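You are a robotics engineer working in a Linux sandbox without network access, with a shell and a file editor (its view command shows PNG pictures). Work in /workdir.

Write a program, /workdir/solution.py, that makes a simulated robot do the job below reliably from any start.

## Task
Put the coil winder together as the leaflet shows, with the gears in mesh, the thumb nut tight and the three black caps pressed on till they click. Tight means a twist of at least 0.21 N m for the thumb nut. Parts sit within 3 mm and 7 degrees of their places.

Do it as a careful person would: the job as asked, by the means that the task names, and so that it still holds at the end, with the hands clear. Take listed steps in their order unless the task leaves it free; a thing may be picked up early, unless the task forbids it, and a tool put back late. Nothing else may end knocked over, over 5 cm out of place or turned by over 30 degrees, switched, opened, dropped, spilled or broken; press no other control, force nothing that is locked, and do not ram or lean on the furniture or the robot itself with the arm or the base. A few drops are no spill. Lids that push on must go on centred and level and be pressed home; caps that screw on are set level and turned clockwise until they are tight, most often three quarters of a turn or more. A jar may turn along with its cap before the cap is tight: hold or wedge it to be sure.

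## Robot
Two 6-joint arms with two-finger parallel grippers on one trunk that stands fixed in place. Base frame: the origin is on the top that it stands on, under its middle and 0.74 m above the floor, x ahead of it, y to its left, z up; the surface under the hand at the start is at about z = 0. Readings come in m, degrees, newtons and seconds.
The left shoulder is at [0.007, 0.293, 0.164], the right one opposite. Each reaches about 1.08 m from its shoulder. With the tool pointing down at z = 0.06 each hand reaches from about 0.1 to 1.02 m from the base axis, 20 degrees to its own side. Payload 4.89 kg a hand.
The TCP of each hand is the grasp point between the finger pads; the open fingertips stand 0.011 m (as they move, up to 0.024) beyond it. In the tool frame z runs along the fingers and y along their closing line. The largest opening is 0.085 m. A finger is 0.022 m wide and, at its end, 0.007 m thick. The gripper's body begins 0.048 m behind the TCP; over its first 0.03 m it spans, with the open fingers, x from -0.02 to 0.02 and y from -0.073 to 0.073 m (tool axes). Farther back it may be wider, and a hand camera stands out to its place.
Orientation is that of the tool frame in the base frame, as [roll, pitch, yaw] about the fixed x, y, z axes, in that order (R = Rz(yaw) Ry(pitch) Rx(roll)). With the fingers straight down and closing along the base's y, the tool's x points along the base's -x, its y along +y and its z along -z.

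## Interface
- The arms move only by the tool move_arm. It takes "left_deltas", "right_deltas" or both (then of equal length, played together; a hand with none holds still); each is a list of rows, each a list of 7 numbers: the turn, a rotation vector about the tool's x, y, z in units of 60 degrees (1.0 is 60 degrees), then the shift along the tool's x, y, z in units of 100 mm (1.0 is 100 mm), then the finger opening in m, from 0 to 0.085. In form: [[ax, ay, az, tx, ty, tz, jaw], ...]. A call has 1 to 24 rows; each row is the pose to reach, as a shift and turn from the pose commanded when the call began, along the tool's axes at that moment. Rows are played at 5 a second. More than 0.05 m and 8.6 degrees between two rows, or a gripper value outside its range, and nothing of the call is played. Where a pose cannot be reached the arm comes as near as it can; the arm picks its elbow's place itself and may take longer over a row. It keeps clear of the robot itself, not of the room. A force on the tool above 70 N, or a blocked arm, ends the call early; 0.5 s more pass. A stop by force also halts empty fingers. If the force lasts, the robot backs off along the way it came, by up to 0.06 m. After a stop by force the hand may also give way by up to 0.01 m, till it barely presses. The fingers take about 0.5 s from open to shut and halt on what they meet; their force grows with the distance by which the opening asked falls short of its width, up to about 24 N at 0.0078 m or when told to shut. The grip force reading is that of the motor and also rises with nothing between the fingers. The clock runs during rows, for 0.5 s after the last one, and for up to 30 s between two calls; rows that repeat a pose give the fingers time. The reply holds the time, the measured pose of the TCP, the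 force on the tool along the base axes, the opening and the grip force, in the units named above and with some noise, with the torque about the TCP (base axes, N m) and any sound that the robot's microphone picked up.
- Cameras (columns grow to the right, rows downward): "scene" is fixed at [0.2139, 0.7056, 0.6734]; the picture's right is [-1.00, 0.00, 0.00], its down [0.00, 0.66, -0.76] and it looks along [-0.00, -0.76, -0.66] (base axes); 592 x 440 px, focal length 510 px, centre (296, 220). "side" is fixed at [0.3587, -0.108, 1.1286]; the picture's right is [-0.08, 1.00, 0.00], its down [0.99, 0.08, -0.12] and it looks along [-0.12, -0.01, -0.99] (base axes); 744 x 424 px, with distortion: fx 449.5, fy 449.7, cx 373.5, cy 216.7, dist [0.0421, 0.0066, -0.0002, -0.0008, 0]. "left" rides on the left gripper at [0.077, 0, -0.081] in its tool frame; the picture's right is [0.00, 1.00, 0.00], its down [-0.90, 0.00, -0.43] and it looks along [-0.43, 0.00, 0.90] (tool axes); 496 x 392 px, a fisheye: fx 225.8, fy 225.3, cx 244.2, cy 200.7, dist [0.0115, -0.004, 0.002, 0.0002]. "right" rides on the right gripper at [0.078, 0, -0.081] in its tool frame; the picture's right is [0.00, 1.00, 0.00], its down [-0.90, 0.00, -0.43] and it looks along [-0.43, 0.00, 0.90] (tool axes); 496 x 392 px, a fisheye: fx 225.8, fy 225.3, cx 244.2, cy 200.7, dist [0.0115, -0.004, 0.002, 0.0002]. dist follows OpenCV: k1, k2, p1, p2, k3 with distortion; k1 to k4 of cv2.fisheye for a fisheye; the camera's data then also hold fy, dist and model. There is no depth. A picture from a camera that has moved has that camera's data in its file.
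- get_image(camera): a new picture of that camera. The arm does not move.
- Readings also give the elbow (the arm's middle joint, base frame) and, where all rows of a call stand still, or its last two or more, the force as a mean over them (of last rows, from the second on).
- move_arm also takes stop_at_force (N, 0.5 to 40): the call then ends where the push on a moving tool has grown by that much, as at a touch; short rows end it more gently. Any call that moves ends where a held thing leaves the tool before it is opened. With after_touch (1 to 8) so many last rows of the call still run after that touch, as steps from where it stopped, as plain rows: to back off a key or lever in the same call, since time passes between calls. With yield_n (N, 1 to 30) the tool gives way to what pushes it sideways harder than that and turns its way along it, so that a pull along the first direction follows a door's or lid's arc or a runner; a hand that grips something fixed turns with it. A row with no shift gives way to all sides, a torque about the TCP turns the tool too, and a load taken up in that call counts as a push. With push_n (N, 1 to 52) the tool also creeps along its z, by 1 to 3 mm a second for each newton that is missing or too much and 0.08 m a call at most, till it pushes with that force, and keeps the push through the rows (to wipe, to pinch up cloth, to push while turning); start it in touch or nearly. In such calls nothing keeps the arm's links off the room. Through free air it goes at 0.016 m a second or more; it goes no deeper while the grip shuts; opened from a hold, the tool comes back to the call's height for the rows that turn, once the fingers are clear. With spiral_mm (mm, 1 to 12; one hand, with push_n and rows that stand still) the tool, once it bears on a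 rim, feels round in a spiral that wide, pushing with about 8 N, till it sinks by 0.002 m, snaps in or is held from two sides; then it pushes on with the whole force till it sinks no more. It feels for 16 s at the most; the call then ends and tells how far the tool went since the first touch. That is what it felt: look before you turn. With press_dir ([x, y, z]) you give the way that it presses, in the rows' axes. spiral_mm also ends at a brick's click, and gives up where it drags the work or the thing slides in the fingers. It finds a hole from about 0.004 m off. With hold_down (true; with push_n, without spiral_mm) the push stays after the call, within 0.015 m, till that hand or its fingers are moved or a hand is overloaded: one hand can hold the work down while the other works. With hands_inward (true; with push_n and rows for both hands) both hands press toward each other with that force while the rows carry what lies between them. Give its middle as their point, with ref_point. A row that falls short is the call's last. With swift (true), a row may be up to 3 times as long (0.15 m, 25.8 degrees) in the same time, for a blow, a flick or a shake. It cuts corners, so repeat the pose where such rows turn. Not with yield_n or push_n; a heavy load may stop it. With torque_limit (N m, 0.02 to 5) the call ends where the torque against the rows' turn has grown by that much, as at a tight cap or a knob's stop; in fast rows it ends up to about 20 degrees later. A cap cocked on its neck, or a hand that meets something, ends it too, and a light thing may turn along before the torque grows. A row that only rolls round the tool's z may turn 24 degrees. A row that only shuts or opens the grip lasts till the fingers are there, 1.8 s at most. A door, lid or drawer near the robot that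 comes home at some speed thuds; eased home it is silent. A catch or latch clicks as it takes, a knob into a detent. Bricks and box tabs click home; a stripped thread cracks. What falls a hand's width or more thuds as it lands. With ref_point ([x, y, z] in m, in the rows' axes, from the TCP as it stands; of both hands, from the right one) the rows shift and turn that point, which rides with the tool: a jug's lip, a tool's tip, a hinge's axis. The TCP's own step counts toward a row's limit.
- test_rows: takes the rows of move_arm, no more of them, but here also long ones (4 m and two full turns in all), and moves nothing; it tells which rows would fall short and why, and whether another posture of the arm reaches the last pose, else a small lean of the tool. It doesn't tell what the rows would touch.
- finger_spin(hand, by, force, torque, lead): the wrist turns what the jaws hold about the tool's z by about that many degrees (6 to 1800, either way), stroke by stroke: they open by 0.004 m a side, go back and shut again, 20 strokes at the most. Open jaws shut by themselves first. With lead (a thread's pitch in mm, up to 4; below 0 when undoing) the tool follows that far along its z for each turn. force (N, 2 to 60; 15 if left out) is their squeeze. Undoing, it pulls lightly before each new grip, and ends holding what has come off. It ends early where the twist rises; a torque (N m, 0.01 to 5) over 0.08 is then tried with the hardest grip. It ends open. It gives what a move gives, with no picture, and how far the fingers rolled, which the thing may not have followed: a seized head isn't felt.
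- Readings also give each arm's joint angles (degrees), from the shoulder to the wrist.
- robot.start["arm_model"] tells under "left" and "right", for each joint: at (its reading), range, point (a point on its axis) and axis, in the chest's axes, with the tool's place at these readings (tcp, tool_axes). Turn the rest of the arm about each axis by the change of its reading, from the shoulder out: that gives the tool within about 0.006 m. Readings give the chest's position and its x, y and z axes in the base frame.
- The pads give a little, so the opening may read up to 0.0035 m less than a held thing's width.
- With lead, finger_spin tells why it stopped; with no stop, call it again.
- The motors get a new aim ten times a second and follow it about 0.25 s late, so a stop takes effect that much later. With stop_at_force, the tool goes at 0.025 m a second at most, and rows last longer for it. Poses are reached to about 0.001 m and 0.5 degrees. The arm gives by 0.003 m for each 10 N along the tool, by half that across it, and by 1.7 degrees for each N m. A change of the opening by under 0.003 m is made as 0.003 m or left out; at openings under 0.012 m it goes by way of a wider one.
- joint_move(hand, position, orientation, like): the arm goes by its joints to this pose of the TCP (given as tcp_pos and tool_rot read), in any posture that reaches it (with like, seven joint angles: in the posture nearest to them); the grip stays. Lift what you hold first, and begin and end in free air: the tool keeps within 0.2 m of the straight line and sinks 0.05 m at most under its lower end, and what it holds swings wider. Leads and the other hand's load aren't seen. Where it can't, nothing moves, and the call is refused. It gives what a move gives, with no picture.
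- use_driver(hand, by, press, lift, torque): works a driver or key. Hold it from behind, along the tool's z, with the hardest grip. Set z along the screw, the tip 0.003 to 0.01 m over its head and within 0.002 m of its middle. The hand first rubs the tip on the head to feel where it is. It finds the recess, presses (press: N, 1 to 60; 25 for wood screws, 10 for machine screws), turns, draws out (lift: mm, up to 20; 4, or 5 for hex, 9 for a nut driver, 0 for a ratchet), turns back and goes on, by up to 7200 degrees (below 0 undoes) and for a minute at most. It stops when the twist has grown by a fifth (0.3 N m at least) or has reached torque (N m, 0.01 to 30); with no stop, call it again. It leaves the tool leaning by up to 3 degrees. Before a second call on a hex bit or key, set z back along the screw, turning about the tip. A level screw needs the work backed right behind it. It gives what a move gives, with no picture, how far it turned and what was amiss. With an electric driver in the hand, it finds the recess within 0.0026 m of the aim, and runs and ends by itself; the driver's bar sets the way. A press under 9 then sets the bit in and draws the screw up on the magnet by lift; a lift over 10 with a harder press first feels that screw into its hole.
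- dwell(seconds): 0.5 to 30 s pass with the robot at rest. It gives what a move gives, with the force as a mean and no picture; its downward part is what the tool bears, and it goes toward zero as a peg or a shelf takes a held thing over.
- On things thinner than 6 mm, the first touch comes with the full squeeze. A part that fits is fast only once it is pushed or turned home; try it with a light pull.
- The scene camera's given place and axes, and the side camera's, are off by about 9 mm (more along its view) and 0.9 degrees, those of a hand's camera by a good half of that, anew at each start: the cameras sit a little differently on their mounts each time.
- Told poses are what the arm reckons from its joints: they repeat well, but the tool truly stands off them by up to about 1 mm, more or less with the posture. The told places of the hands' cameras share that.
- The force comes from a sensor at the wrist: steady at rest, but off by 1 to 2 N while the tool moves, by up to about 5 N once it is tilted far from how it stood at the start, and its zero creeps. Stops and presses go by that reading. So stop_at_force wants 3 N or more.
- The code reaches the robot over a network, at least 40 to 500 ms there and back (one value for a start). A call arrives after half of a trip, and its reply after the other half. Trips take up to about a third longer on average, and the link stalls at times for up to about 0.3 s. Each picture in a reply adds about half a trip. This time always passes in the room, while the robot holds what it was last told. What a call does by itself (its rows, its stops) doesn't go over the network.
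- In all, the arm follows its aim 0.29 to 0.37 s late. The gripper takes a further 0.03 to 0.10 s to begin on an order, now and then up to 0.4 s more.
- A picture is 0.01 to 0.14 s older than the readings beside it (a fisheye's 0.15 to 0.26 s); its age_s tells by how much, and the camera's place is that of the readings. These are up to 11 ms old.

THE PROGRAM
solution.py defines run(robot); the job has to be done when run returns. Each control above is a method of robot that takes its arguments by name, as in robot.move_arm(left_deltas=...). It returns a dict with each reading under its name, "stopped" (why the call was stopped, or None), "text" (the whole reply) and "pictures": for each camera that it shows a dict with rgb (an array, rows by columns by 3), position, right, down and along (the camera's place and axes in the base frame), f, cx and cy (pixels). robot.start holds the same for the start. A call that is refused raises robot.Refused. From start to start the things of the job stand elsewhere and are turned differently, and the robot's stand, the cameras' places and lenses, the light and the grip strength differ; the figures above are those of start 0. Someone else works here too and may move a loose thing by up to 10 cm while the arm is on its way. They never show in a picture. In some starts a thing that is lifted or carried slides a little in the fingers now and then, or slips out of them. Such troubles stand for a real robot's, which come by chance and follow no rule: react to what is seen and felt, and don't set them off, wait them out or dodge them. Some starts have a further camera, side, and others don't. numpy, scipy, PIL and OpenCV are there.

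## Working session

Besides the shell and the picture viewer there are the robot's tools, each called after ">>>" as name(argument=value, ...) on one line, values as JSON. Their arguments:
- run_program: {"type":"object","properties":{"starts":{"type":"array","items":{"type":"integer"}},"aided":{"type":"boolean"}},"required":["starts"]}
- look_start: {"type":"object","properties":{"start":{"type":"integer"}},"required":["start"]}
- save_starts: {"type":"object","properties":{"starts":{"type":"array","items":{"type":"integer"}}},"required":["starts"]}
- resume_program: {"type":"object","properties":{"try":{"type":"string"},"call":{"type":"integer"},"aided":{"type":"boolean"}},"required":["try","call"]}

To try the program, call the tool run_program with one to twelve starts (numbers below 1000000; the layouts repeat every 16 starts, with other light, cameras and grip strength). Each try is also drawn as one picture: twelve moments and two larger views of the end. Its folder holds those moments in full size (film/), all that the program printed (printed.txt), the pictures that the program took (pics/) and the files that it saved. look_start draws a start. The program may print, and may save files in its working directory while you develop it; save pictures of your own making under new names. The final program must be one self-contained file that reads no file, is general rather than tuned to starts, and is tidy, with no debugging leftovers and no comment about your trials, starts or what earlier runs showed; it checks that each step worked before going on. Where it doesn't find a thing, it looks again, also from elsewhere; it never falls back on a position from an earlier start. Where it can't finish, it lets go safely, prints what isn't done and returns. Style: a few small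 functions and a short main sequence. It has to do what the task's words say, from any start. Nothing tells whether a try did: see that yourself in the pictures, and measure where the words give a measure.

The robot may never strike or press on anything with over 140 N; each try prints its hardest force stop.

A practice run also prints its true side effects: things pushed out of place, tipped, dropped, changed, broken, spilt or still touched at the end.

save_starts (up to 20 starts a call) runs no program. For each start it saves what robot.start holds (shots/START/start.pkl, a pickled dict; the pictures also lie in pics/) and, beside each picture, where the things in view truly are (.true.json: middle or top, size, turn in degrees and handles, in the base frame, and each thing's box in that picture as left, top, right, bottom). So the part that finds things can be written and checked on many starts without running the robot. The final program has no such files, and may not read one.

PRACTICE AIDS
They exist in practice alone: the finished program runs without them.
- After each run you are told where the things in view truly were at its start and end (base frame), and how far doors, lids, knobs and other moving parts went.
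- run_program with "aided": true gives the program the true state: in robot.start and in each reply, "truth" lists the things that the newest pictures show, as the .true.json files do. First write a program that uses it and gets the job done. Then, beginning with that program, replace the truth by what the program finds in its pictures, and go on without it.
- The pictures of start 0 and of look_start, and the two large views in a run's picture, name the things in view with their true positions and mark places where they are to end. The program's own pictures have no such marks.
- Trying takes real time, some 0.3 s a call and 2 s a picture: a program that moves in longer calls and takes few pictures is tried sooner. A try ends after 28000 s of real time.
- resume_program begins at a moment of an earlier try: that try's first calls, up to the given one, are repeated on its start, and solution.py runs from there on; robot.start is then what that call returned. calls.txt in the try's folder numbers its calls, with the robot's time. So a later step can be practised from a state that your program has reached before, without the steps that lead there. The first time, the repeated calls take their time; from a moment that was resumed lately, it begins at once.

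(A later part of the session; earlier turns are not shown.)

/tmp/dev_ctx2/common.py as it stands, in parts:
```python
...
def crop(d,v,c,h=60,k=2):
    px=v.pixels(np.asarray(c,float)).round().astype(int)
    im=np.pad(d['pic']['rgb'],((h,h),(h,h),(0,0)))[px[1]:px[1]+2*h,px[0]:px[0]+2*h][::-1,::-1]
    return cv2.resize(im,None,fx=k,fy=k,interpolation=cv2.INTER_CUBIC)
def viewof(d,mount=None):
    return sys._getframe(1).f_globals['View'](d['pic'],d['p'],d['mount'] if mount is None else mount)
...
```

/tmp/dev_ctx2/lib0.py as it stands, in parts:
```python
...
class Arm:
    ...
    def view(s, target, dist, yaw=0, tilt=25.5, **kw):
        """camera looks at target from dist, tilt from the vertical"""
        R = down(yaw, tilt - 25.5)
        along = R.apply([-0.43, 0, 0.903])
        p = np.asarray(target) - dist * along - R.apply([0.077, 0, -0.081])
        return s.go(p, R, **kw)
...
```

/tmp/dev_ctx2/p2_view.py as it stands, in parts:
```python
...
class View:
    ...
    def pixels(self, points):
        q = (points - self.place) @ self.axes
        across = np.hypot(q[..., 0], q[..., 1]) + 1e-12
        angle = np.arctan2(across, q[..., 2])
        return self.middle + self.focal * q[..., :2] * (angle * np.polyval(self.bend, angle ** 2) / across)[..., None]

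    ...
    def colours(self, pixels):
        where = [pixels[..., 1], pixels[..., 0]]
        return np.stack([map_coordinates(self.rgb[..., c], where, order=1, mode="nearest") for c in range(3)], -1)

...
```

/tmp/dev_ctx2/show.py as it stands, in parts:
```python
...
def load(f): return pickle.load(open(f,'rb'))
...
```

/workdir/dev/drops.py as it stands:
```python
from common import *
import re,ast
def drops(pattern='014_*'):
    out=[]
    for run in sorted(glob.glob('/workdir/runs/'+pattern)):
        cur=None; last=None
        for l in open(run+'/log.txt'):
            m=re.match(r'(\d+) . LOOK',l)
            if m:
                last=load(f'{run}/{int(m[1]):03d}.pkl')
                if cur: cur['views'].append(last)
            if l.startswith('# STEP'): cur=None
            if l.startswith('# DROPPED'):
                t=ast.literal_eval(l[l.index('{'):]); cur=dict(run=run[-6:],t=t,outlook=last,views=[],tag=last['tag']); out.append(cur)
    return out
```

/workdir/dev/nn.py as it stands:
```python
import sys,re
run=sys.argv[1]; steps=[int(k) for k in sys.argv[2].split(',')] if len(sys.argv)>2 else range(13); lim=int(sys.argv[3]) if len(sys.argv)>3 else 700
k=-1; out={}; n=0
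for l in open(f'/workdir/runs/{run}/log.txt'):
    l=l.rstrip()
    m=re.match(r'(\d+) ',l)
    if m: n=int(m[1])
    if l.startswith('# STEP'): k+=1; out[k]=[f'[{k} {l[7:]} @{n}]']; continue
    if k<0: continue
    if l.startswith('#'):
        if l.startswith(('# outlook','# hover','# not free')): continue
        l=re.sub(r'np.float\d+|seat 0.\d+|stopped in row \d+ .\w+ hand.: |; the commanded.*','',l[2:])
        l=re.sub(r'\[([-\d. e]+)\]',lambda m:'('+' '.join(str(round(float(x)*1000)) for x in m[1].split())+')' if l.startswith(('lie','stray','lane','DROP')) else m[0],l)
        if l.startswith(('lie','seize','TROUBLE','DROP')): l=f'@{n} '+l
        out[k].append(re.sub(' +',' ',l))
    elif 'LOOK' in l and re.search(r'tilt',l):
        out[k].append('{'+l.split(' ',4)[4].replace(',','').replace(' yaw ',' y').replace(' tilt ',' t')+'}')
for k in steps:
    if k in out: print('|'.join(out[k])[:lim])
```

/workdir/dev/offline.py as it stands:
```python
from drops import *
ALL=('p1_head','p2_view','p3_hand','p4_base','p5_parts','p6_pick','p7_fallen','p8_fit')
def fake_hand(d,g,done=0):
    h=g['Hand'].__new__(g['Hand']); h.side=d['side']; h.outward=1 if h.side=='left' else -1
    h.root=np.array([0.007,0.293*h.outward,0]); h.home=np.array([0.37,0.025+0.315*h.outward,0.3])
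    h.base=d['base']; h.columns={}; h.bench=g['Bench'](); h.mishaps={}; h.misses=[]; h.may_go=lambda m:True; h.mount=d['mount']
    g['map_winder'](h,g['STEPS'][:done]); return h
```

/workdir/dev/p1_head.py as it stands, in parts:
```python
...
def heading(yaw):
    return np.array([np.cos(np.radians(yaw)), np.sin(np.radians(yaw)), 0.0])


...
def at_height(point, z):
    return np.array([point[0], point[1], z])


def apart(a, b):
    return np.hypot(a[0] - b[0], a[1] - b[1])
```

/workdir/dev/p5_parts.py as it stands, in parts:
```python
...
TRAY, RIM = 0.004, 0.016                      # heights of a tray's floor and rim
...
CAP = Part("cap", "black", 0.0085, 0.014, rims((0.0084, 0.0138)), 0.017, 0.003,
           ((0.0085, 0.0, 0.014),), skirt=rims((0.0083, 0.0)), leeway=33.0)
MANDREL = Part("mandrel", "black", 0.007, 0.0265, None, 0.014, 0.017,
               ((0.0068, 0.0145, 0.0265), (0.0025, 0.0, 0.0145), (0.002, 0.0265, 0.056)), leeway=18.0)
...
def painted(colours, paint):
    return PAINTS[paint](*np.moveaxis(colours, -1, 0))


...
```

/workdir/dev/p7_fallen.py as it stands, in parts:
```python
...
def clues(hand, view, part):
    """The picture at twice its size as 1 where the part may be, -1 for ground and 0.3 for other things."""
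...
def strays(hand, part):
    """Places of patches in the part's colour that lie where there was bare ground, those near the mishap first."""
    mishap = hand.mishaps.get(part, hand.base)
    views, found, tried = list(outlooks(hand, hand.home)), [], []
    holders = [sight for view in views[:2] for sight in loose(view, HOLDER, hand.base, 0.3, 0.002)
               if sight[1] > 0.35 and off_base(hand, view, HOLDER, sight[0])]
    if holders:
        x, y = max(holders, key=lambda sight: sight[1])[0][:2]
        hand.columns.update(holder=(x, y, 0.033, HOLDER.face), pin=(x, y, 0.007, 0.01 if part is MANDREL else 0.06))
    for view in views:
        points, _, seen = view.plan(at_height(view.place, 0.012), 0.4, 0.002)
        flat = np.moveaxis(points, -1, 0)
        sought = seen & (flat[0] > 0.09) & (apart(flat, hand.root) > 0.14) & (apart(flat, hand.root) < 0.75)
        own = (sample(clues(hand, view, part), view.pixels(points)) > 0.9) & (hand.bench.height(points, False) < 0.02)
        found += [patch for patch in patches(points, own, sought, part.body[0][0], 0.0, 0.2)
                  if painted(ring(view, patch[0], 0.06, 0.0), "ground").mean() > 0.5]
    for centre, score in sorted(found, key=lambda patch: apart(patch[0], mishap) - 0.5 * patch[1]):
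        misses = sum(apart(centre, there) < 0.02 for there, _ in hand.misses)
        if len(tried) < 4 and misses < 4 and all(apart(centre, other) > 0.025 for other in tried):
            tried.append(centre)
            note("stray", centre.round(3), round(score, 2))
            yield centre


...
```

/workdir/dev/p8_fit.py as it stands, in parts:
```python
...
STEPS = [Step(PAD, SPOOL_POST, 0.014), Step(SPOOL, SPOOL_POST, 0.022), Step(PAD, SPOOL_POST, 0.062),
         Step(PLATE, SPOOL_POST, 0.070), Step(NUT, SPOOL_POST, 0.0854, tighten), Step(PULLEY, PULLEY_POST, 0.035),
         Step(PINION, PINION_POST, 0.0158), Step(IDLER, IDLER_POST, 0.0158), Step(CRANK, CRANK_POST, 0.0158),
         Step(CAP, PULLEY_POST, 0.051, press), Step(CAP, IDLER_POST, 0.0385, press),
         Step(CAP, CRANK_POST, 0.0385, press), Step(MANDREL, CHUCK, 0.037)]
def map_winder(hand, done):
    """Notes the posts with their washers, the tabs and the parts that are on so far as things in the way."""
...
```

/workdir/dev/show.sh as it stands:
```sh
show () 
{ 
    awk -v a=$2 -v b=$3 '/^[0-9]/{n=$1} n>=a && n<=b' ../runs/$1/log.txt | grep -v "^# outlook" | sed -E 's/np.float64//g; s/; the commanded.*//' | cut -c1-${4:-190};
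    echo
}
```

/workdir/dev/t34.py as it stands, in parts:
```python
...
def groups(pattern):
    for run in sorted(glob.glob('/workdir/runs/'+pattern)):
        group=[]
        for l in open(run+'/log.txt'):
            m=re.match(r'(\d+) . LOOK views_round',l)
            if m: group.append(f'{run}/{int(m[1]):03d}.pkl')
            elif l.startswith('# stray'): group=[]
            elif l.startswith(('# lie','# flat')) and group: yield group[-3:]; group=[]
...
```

```bash
cd /workdir/dev; for s in 2 4 11; do python nn.py 021_start$s 0,1,2,3,4 1900; echo; done
```

```text
[0 chuck pinion @20]|lane (400 -50 0) -30 -0.04 (0 0 4000)|{chuck pinion [401 -50 18] y-166.0 t0}|@56 DROP chuck pinion (343 -44 135)|@56 TROUBLE chuck pinion induced slip|{chuck pinion [392 -49 18] y-145.0 t0}|on post [0 0] |on post [0 0] |stray (393 -29 12) 0.93|flat 3 0.0008|foot 0.0156 |{chuck pinion [277 -36 34] y-104.0 t0}|on post [0.9787 0.0162] 
[1 idler gear @112]|lane (400 -50 0) -60 -0.025 (0 0 16000)|{idler gear [400 -49 10] y-147.0 t0}|@152 DROP idler gear (299 -64 135)|@152 TROUBLE idler gear induced slip|{idler gear [440 2 14] y174.0 t136}|on post [0 0] |on post [0 0] |stray (437 -2 12) 1.0|flat 0 0|@184 lie (438 0 16) tilt 138 to 55 merit 0.89|@184 seize -125 8.0 slant 146 drawback 0.97|lane (150 0 0) 45 9.48 (-24000 0 60000)|{idler gear [127 -26 10] y-1.0 t180}|flat 0 0|@228 lie (127 -26 15) tilt 179 to 100 merit 0.79|@228 seize 130 -24.0 slant 157 drawback 1.12|ELBOW 0.079 235|ELBOW 0.076 240|ELBOW 0.075 241|lane (400 0 0) 75 0.044 (-24000 0 60000)|{idler gear [397 -7 20] y-15.0 t90}|flat 0 0|@266 lie (398 -2 20) tilt 90 to -104 merit 0.83|@266 seize 76 0.0 slant 90 drawback 0.23|lane (425 -50 0) 90 0.007 (0 0 60000)|{idler gear [426 -47 10] y45.0 t0}|flat 3 0.0013|foot 0.0438 |foot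 0.016|{idler gear [277 -67 26] y104.0 t0}|on post [0.7308 0.0216] 
[2 crank gear @319]|@337 DROP crank gear (322 -210 135)|@337 TROUBLE crank gear induced slip|{crank gear [318 -247 23] y-124.0 t0; push cap [280 -212 11] y-113.0 t0; push cap [423 -224 12] y25.0 t90}|on post [0 0] |on post [0 0] |stray (319 -245 12) 0.91|{push cap [245 -348 11] y-84.0 t0}|flat 2 0.0014|@382 TROUBLE crank gear the fingers met something beside it|{push cap [275 -209 11] y-109.0 t0}|on post [0 0] |on post [0 0] |stray (319 -245 12) 0.91|flat 3 0.0015|lane (400 -50 0) -30 -0.04 (0 0 0)|{crank gear [401 -50 19] y-173.0 t0}|lane (400 -50 0) -30 -0.04 (0 0 0)|@457 lie (318 -248 7) tilt 1 to -52 merit 0.8|@457 seize -52 0.0 slant -1 drawback 0.22|@463 TROUBLE crank gear the fingers did not get hold of it|{crank gear [400 -50 19] y109.0 t0; push cap [276 -209 11] y-109.0 t0}|on post [0 0] |on post [0 0] |stray (399 -55 12) 0.98|flat 2 0.0014|foot 0.0361 |foot 0.0318|foot 0.0244|foot 0.0176|{idler gear [277 -66 26] y86.0 t0; crank gear [277 -111 35] y-82.0 t0}|on post [0.3654 0.0136] 
[3 cap @528]|@546 DROP cap (277 -63 135)|@546 TROUBLE cap induced slip|{push cap [277 -111 45] y-110.0 t0}|on post 0.43|on post 0.15|stray (423 -221 12) 1.0|flat 0 0|bore [-0.19 0.38 -0.25]|@582 lie (425 -225 10) tilt 90 to 136 merit 0.77|@582 seize -29 0.0 slant 90 drawback 0.38|@592 TROUBLE cap the fingers did not get hold of it|on post 0.35|on post 0.06|stray (424 -223 12) 1.0|flat 0 0|bore [-0.22 0.34 -0.24]|@629 lie (425 -225 10) tilt 90 to 136 merit 0.81|@629 seize 1 0.0 slant 90 drawback 1.05|lane (425 -50 0) 90 0.007 (0 0 60000)|{push cap [425 -58 8] y85.0 t90}|flat 0 0|bore [-0.34 -0.29 0. ]|@670 lie (425 -58 6) tilt 90 to -175 merit 0.7|@670 seize -25 -24.0 slant 66 drawback 0.62|lane (425 -50 0) 90 0.007 (0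 0 60000)|{push cap [424 -47 7] y-112.0 t0}|flat 1 0.0|bore [-0.38 0.2 0.01]|@705 lie (423 -47 4) tilt 90 to 120 merit 0.64|@705 seize -45 0.0 slant 90 drawback 0.38|lane (425 -50 0) 90 0.007 (0 0 60000)|{push cap [425 -46 8] y-1.0 t90}|flat 0 0|bore [-0.4 0.52 -0.12]|@742 lie (425 -47 6) tilt 90 to 92 merit 0.65|@742 seize -58 0.0 slant 90 drawback 0.52|lane (425 -50 0) 90 0.007 (0 0 60000)|{push cap [430 -48 7] y-167.0 t0}|flat 2 0.0013

[0 chuck pinion @20]|lane (475 -225 0) 0 -0.089 (0 0 12000)|{chuck pinion [474 -225 18] y-113.0 t0}|@58 DROP chuck pinion (414 -128 134)|@58 TROUBLE chuck pinion induced slip|{chuck pinion [442 -159 12] y94.0 t101; winding mandrel [437 -92 32] y-69.0 t7; mandrel holder [438 -94 9] y-69.0 t0}|on post [0 0] |on post [0 0] |stray (439 -164 12) 0.84|flat 0 0|@95 lie (437 -163 10) tilt 101 to -139 merit 0.85|@95 seize 41 -16.0 slant 85 drawback 0.38|lane (475 -225 0) 0 -0.089 (0 0 60000)|{chuck pinion [477 -225 18] y160.0 t0}|flat 3 0.0014|foot 0.0283 |foot 0.0158|{chuck pinion [327 14 34] y-135.0 t0}|on post [1. 0.0158] 
[1 idler gear @149]|lane (475 -225 0) 0 -0.089 (0 0 16000)|{idler gear [476 -224 10] y-97.0 t0}|@189 DROP idler gear (346 -43 134)|@189 TROUBLE idler gear induced slip|{idler gear [376 -77 24] y-91.0 t0}|on post [0 0] |on post [0 0] |stray (377 -68 12) 1.0|flat 3 0.0121|@226 lie (376 -77 18) tilt 4 to 101 merit 0.82|@226 seize 131 0.0 slant -3 drawback 0.29|lane (475 -225 0) 0 -0.089 (0 0 0)|{idler gear [475 -225 10] y138.0 t0}|flat 3 0.0018|foot 0.0437 |foot 0.025|foot 0.0208|{idler gear [327 -16 26] y-119.0 t0}|on post [0.6346 0.0221] 
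[2 crank gear @277]|@295 DROP crank gear (330 -86 136)|@295 TROUBLE crank gear induced slip|{crank gear [333 -139 24] y-87.0 t11}|on post [0 0] |on post [0 0] |stray (332 -138 12) 0.74|flat 3 0.0048|@332 lie (332 -136 10) tilt 6 to -104 merit 0.68|@332 seize 76 0.0 slant 6 drawback 0.23|lane (475 -225 0) 0 -0.089 (0 0 6000)|{crank gear [475 -225 19] y-163.0 t0}|flat 2 0.002|foot 0.044 |foot 0.0152|{crank gear [327 -61 35] y-90.0 t0}|on post [0.4615 0.0158] 
[3 cap @390]|@408 DROP cap (329 -41 135)|@408 TROUBLE cap induced slip|{push cap [335 -154 7] y-91.0 t0}|on post 0.21|on post 0.0|stray (337 -159 12) 0.96|flat 3 0.0028|foot 0.0382 |{push cap [327 -16 45] y-106.0 t0}|on post 1.0|cap top off -0.0007|cap top off -0.002 1
[4 cap @469]|{push cap [327 -17 44] y-106.0 t0}|stray (351 -33 12) 0.74|flat 0 0|bore [ 0.16 -0.14 -0.3 ]|@498 lie (332 -24 34) tilt 90 to -67 merit 0.26|stray (349 -95 12) 0.72|flat 0 0|bore [-0.05 -0.04 -0.35]|@528 lie (330 -76 40) tilt 90 to -151 merit 0.3|stray (365 -61 12) 0.62|flat 0 0|bore [-0. 0.02 0.17]|@554 lie (338 -84 20) tilt 90 to -148 merit 0.28|stray (278 -240 12) 0.89|flat 2 0.0028|@598 DROP cap (336 -116 135)|@598 TROUBLE cap induced slip|{push cap [347 -163 7] y-61.0 t0}|on post 0.0|on post 0.0|stray (351 -163 12) 0.81|flat 1 0.0|bore [-0.3 0.12 -0.09]|@635 lie (347 -162 7) tilt 90 to 67 merit 0.34|@635 seize 67 40.0 slant -50 drawback 1.17|@664 TROUBLE cap the fingers did not get hold of it|{push cap [286 -298 11] y-75.0 t0}|on post 0.0|on post 0.0|stray (347 -160 12) 0.82|flat 0 0|bore [-0.36 0.16 -0.03]|@702 lie (347 -162 6) tilt 90 to 68 merit 0.42|@702 seize 8 24.0 slant -66 drawback 1.19|lane (475 -250 0) 0 -0.089 (-24000 0 0)|{push cap [484 -247 7] y-63.0 t0; push cap [288 -451 11] y-158.0 t0; gear tray [399 -360 8] y-90.0 t0}|flat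 1 0.0|bore [-0.27 -0.17 0.35]|@741 lie (484 -245 6) tilt 90 to 43 merit 0.26|stray (288 -294 12) 0.92|flat 0 0|bore [-0.17 0. 0. ]|@771 lie (312 -327 68) tilt 90 to -103 merit 0.0|stray (345 -106 12) 0.39|flat 1 0.0|bore [ 0.1 0.05 -0.11]|@791 lie (326 -74 38) tilt 90 to -166 merit 0.29|stray (348 -36 12) 0.49

[0 chuck pinion @19]|@35 DROP chuck pinion (353 -56 135)|@35 TROUBLE chuck pinion induced slip|{chuck pinion [433 -89 12] y-46.0 t101; idler gear [381 -292 14] y-112.0 t0; crank gear [510 -334 23] y-112.0 t0}|on post [0 0] |on post [0 0] |stray (421 -90 12) 0.84|flat 0 0|@72 lie (427 -89 11) tilt 99 to -172 merit 0.77|@72 seize 8 -16.0 slant 83 drawback 0.29|lane (275 -225 0) 105 -0.062 (0 0 60000)|ELBOW 0.069 84|ELBOW 0.07 91|{chuck pinion [275 -222 18] y-55.0 t0}|flat 2 0.001|foot 0.0161 |{chuck pinion [327 14 34] y-9.0 t0}|on post [1. 0.0155] 
[1 idler gear @127]|@145 DROP idler gear (339 -74 136)|@145 TROUBLE idler gear induced slip|{idler gear [349 -91 24] y-121.0 t0}|on post [0 0] |on post [0 0] |stray (348 -84 12) 1.0|flat 1 0.0|@182 lie (349 -91 18) tilt 4 to -146 merit 0.73|@182 seize 184 0.0 slant -3 drawback 0.29|lane (275 -225 0) 15 -0.107 (0 0 0)|{idler gear [275 -225 10] y69.0 t0}|flat 3 0.0015|foot 0.0445 |foot 0.0161|{idler gear [327 -17 26] y132.0 t0}|on post [0.6154 0.0157] 
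[2 crank gear @235]|@253 DROP crank gear (358 -105 136)|@253 TROUBLE crank gear induced slip|{crank gear [363 -123 28] y-104.0 t21; push cap [477 -229 11] y-112.0 t0; push cap [452 -278 11] y-112.0 t0; gear tray [461 -282 8] y-112.0 t0}|on post [0 0] |on post [0 0] |stray (366 -114 12) 0.93|flat 1 0.0|@290 lie (364 -118 15) tilt 15 to -87 merit 0.75|@290 seize 108 0.0 slant 14 drawback 0.36|lane (275 -225 0) 0 -0.115 (0 0 14000)|{crank gear [275 -225 19] y149.0 t0}|flat 3 0.0011|foot 0.016 |{crank gear [327 -61 35] y-85.0 t0}|on post [0.4423 0.0154] 
[3 cap @346]|@364 DROP cap (375 -119 134)|@364 TROUBLE cap induced slip|{push cap [396 -162 11] y-106.0 t0}|on post 0.33|on post 0.24|stray (394 -160 12) 1.0|flat 2 0.0029|@409 TROUBLE cap the fingers met something beside it|on post 0.22|on post 0.36|stray (395 -160 12) 0.99|flat 3 0.0027|@454 TROUBLE cap the fingers met something beside it|on post 0.29|on post 0.37|stray (395 -158 12) 1.0|flat 3 0.0025|@499 TROUBLE cap the fingers met something beside it|on post 0.18|on post 0.1|stray (395 -160 12) 0.99|flat 3 0.0029|@544 TROUBLE cap the fingers met something beside it|on post 0.27|on post 0.46|stray (476 -224 12) 0.99|flat 3 0.0028|foot 0.0446 |foot 0.0383|{push cap [327 -17 45] y-47.0 t0}|on post 1.0|cap top off -0.0001|cap top off -0.0015 1
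[4 cap @606]|{push cap [327 -17 44] y-47.0 t0}|stray (536 -250 12) 0.96|flat 3 0.0021|@651 DROP cap (481 -202 135)|@651 TROUBLE cap induced slip|{push cap [518 -236 11] y-105.0 t0}|on post 0.01|on post 0.05|stray (515 -232 12) 0.98|flat 3 0.0024|foot 0.0449 |foot 0.0382|{push cap [327 -61 45] y-37.0 t0}|on post 1.0|cap top off -0.0001|cap top off -0.0018 1
```

```bash
cd /workdir/dev; source show.sh; grep -E "take<take_upright|hover<take|TROUBLE" ../runs/021_start11/log.txt | awk '$1>400 && $1<545' | cut -c1-200 | head -24; grep -E "LOOK (hover|views_round)" ../runs/021_start11/log.txt | awk '$1>380 && $1<410{print $1}' | xargs; grep -E "LOOK (hover|views_round)" ../runs/021_start4/log.txt | awk '$1>610 && $1<745{print $1}' | xargs; show 021_start4 700 716 170
```

```text
405 r 777s hover<take_upright {'stop_at_force': 5} p=[ 394.7 -161.6   91.1] y=37.6 t=0.2 F=[-0.3, -0.3, 0.9] Tz=0.01 w=85.2 g=0.1 
406 r LOOK hover<take_upright 
408 r 781s take<take_upright  p=[ 395.3 -161.5   76. ] y=97.3 t=0.3 F=[0.2, -0.8, 0.9] Tz=0.01 w=31.6 g=0.1 
409 r 783s take<take_upright {'stop_at_force': 5} p=[ 395.7 -162.2   39.5] y=97.7 t=0.4 F=[-1.2, -0.8, 3.1] Tz=-0.01 w=31.3 g=0.1 stopped in row 3 (right hand): FORCE
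450 r 865s hover<take_upright {'stop_at_force': 5} p=[ 395.8 -161.2   90.8] y=37.7 t=0.3 F=[-0.2, -0.1, 1.0] Tz=0.0 w=85.2 g=0.0 
451 r LOOK hover<take_upright 
453 r 869s take<take_upright  p=[ 395.4 -161.8   75.9] y=127.6 t=0.1 F=[-0.4, 0.2, 0.8] Tz=0.0 w=31.3 g=0.1 
454 r 872s take<take_upright {'stop_at_force': 5} p=[ 395.2 -161.6   39.7] y=127.5 t=0.2 F=[-0.1, -0.7, 2.7] Tz=0.01 w=31.3 g=0.1 stopped in row 3 (right hand): FORCE
495 r 954s hover<take_upright {'stop_at_force': 5} p=[ 395.8 -161.2   91.8] y=37.8 t=0.3 F=[-0.5, -0.4, 0.8] Tz=0.01 w=85.2 g=0.1 
496 r LOOK hover<take_upright 
498 r 957s take<take_upright  p=[ 394.9 -161.7   75.7] y=67.4 t=0.4 F=[0.1, -0.4, 0.9] Tz=0.01 w=30.8 g=0.1 
499 r 960s take<take_upright {'stop_at_force': 5} p=[ 395.6 -161.6   39.5] y=67.3 t=0.2 F=[-0.5, -0.3, 2.5] Tz=0.02 w=31.3 g=0.0 stopped in row 3 (right hand): FORCE
540 r 1041s hover<take_upright {'stop_at_force': 5} p=[ 396.4 -162.    91.7] y=37.4 t=0.3 F=[-0.2, -0.2, 1.0] Tz=0.0 w=84.8 g=0.0 
541 r LOOK hover<take_upright 
543 r 1044s take<take_upright  p=[ 395.7 -161.1   75.1] y=37.4 t=0.1 F=[-0.1, -0.4, 0.7] Tz=0.0 w=31.3 g=0.1 
544 r 1047s take<take_upright {'stop_at_force': 5} p=[ 395.6 -161.7   39.5] y=37.6 t=0.2 F=[0.6, -0.7, 1.6] Tz=0.02 w=31.3 g=0.0 stopped in row 3 (right hand): FORCE
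391 396 401 406
625 630 635 692 697 702 731 736 741
700 r 1024s travel<views_round  p=[ 366.  -168.1  135. ] y=157.3 t=0.1 F=[-0.7, 1.3, 0.4] Tz=0.01 w=85.3 g=0.0 
701 r 1026s travel<views_round  p=[ 366.  -167.2   64.9] y=157.3 t=0.1 F=[-0.5, 0.5, 1.0] Tz=0.02 w=85.3 g=0.1 
702 r LOOK views_round<righted 
# flat 0 0
# bore [-0.36  0.16 -0.03]
# lie [ 0.347  -0.1622  0.0064] tilt 90 to 68 merit 0.42
# not free -82 0.0
# not free -82 -8.0
# not free -82 -16.0
# not free -82 8.0
# not free -82 16.0
# not free -142 16.0
# seize 8 24.0 slant -66 drawback 1.19
710 r 1029s travel<seize  p=[ 365.4 -167.4  135.4] y=157.3 t=0.4 F=[-0.8, 0.5, 0.0] Tz=-0.02 w=32.5 g=0.1 
711 r 1034s travel<seize  p=[ 365.9 -167.8  134.8] y=8.2 t=24.3 F=[0.5, 1.5, 0.2] Tz=0.05 w=32.5 g=0.1 
712 r 1035s travel<seize  p=[ 364.5 -159.1  134.8] y=8.7 t=23.8 F=[0.8, 1.3, -0.8] Tz=0.03 w=32.5 g=0.1 
713 r 1039s seize<righted {'stop_at_force': 6} p=[ 364.5 -159.7   66.7] y=8.3 t=23.9 F=[0.5, 0.2, 0.2] Tz=-0.01 w=32.5 g=0.0 
714 r 1044s touch<seize {'stop_at_force': 4} p=[ 348.6 -162.1   29.7] y=8.2 t=24.3 F=[1.1, 0.5, 0.7] Tz=0.06 w=32.8 g=0.0 stopped in row 22 (right hand): FORCE
715 r 1045s seize<righted  p=[ 348.5 -162.1   30.6] y=8.8 t=23.9 F=[0.6, 1.0, 0.2] Tz=0.04 w=32.5 g=0.2 
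716 r 1051s grip<close_on  p=[ 348.7 -162.3   30.9] y=8.9 t=23.9 F=[1.3, 0.4, 0.5] Tz=0.14 w=20.5 g=21.9 
```

```bash
cd /workdir/dev; cat > t35.py <<'EOF'
from offline import *
use(*ALL)
def row(run,ns,c):
    ims=[]
    for n in ns:
        d=load(f'/workdir/runs/{run}/{n:03d}.pkl'); ims.append(crop(d,viewof(d),c,70,2))
    return np.hstack(ims)
cv2.imwrite('/workdir/v/a.png',np.vstack([row('021_start11',(391,396,401,406),[0.396,-0.162,0.011]),row('021_start4',(625,630,635,702),[0.347,-0.163,0.007]),row('021_start4',(731,736,741,741),[0.484,-0.247,0.007])])[...,::-1])
EOF
python t35.py
```

```text
(no output)
```

View /workdir/v/a.png

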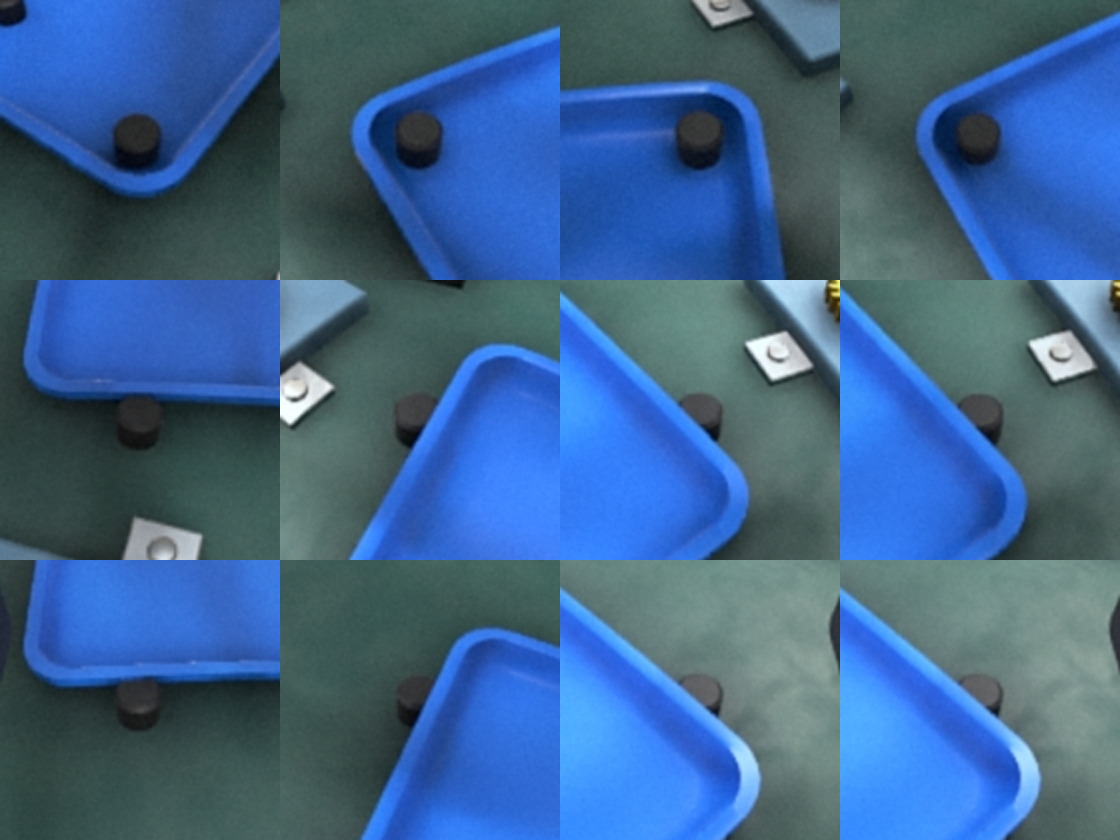

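```bash
cd /workdir/dev; head -3 ../runs/021_start11/calls.txt | cut -c1-150; sed -n '404,408p' ../runs/021_start11/calls.txt | cut -c1-120; grep -E "LOOK outlooks" ../runs/021_start4/log.txt | awk '$1>465 && $1<490{print $1}' | xargs;  cat > t36.py <<'EOF'
from offline import *
use(*ALL)
def note(*a): pass
ims=[]
fs=[f for f in sorted(glob.glob('/workdir/runs/021_start4/4[78]?.pkl')) if 'outlooks' in load(f)['who']]
for f in fs[:6]:
    d=load(f); v=viewof(d); h=fake_hand(d,globals(),0); map_winder(h,[STEPS[i] for i in (6,7,8,10)])
    c=clues(h,v,CAP); P=np.array([0.327,-0.06,0.012])
    px=(2*v.pixels(P)).round().astype(int)
    big=cv2.resize(d['pic']['rgb'],None,fx=2,fy=2,interpolation=cv2.INTER_CUBIC); ov=big.copy(); ov[c>0.9]=(255,0,255)
    cut=lambda im:np.pad(im,((110,110),(110,110),(0,0)))[px[1]:px[1]+220,px[0]:px[0]+220]
    ims.append(np.vstack([cut(big),cut(ov)]))
    print([v.colours(v.pixels(np.array([p]))).round().astype(int)[0].tolist() for p in ([0.351,-0.033,0.012],[0.349,-0.095,0.012],[0.365,-0.061,0.012],[0.277,-0.243,0.012],[0.286,-0.297,0.012])])
cv2.imwrite('/workdir/v/a.png',np.hstack(ims)[...,::-1])
EOF
python t36.py
```

```text
1 2.0 s move_arm
2 3.4 s move_arm
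3 5.8 s move_arm
404 773.9 s move_arm
405 776.8 s move_arm
406 777.2 s get_image
407 777.9 s test_rows
408 780.6 s move_arm
473 475 477 479 481 483
[[115, 135, 145], [119, 151, 177], [112, 141, 166], [85, 88, 93], [75, 76, 81]]
[[86, 106, 120], [92, 115, 132], [88, 112, 130], [59, 62, 65], [62, 64, 70]]
[[109, 130, 148], [109, 136, 158], [103, 128, 144], [51, 121, 236], [53, 124, 241]]
[[68, 85, 99], [70, 91, 105], [70, 89, 102], [58, 59, 62], [47, 51, 56]]
[[143, 155, 156], [148, 185, 212], [147, 179, 208], [88, 92, 96], [77, 78, 85]]
[[145, 159, 158], [130, 160, 188], [128, 157, 182], [99, 101, 103], [87, 88, 94]]
```

View /workdir/v/a.png

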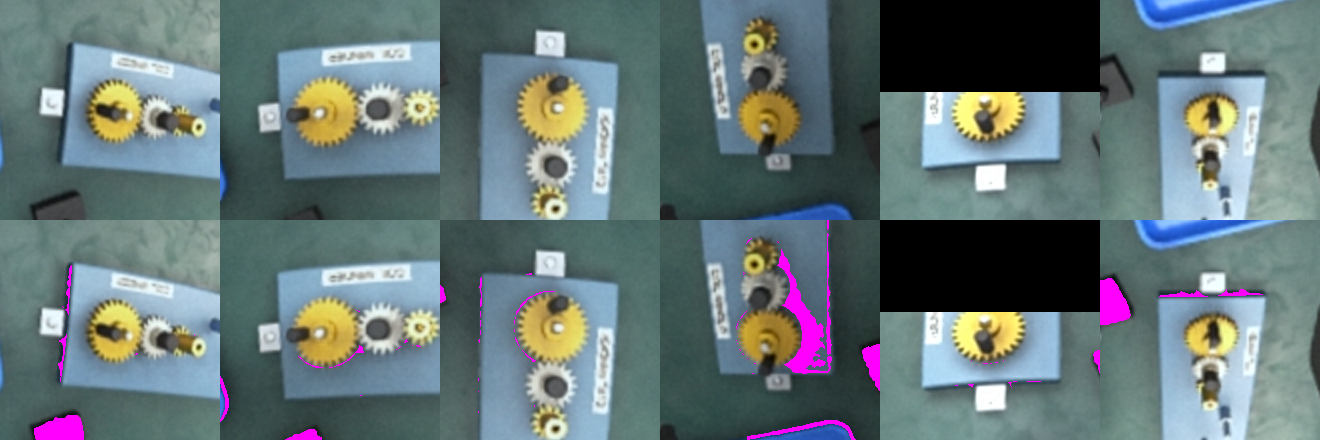

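```bash
cd /workdir/dev; cat > t37.py <<'EOF'
from offline import *
import re
from multiprocessing import Pool
from t34 import groups
use(*ALL)
NAMES={'spool':'wire spool','cap':'push cap','mandrel':'winding mandrel'}
PARTS={s.part.name:s.part for s in STEPS}
def note(*a): pass
def strip(view, contact, out, yaw):
    o, along = np.meshgrid(out + np.arange(0.004, 0.016, 0.002), np.arange(-0.012, 0.013, 0.002))
    colours = view.colours(view.pixels(contact + np.multiply.outer(o, heading(yaw)) + np.multiply.outer(along, heading(yaw+90))))
    return 1.0 - painted(colours, "ground").mean() + colours.std((0, 1)).max() / 60
def one(files):
    ds=[load(f) for f in files]; part=PARTS[ds[0]['tag']]
    if len(ds)<2 or part is MANDREL: return
    mid=np.mean([d['p'] for d in ds],0)
    ts=[t for d in ds for t in d['truth'] if t['name']==NAMES.get(part.name,part.name) and t['centre'][2]<0.04]
    t=min(ts,key=lambda t:apart(t['centre'],mid),default=None)
    if not t or apart(t['centre'],mid)>0.04: return
    c=at_height(t['centre'],RIM); vs=[viewof(d) for d in ds]
    S=np.array([[strip(v,c,part.body[0][0],y) for y in range(0,360,15)] for v in vs])
    m=np.median(S,0); lo=S.min(0)
    return files[0][14:],part.name[:5],t['tilt'],(np.array(t['centre'])*1e3).round().astype(int).tolist(),round(np.maximum(m[:12],m[12:]).min(),2),round(np.maximum(lo[:12],lo[12:]).min(),2)
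if __name__=='__main__':
    R=[r for r in Pool(2).map(one,list(groups('01[69]_start*'))+list(groups('021_start*'))) if r]
    seen=set(); R2=[]
    for r in sorted(R,key=lambda r:-r[5]):
        if (r[0][:11],*r[3]) in seen: continue
        seen.add((r[0][:11],*r[3])); R2.append(r)
    for r in R2[:32]: print(*r)
    print(len(R2))
EOF
python t37.py | cut -c1-100
```

```text
016_start10/5415.pkl cap 90 [370, -270, 8] 0.93 0.84
016_start10/4855.pkl cap 17 [310, -253, 14] 0.84 0.72
016_start10/5147.pkl cap 19 [303, -251, 14] 0.89 0.71
016_start10/2350.pkl chuck 101 [353, -278, 12] 0.98 0.7
016_start10/4980.pkl cap 18 [305, -251, 14] 0.91 0.65
016_start10/4896.pkl cap 18 [305, -253, 14] 0.81 0.64
016_start10/5104.pkl cap 18 [303, -252, 14] 0.85 0.64
016_start10/5023.pkl cap 18 [305, -252, 14] 0.82 0.6
016_start10/2042.pkl chuck 101 [370, -275, 12] 0.63 0.59
016_start10/1575.pkl chuck 101 [368, -275, 12] 0.55 0.55
016_start10/1074.pkl chuck 101 [369, -123, 12] 1.02 0.51
021_start4/085.pkl chuck 101 [442, -159, 12] 0.53 0.51
016_start10/5066.pkl cap 18 [303, -253, 14] 0.76 0.5
016_start10/1107.pkl chuck 101 [415, -251, 12] 0.65 0.47
021_start11/481.pkl cap 0 [396, -162, 11] 0.64 0.46
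016_start10/1342.pkl chuck 101 [370, -276, 12] 0.53 0.45
016_start10/1205.pkl chuck 101 [369, -274, 12] 0.47 0.43
016_start10/1607.pkl chuck 101 [368, -276, 12] 0.5 0.43
016_start10/2106.pkl chuck 103 [369, -273, 12] 0.52 0.43
016_start10/1671.pkl chuck 101 [369, -275, 12] 0.49 0.42
016_start10/5331.pkl cap 90 [354, -274, 8] 0.44 0.42
016_start12/220.pkl spool 11 [327, 221, 29] 1.03 0.42
016_start10/1809.pkl chuck 101 [369, -276, 12] 0.54 0.41
016_start3/977.pkl thumb 0 [429, 199, 22] 0.5 0.4
016_start10/1841.pkl chuck 101 [371, -276, 12] 0.51 0.39
021_start11/062.pkl chuck 101 [433, -89, 12] 0.41 0.39
016_start12/1463.pkl chuck 101 [439, -144, 12] 0.74 0.38
016_start7/763.pkl guide 0 [351, 88, 21] 0.93 0.38
016_start10/1141.pkl chuck 101 [372, -276, 12] 0.57 0.33
016_start7/893.pkl chuck 0 [371, -58, 32] 0.49 0.32
021_start11/103.pkl chuck 0 [275, -222, 18] 0.74 0.32
021_start2/083.pkl chuck 0 [392, -49, 18] 0.58 0.3
205
```

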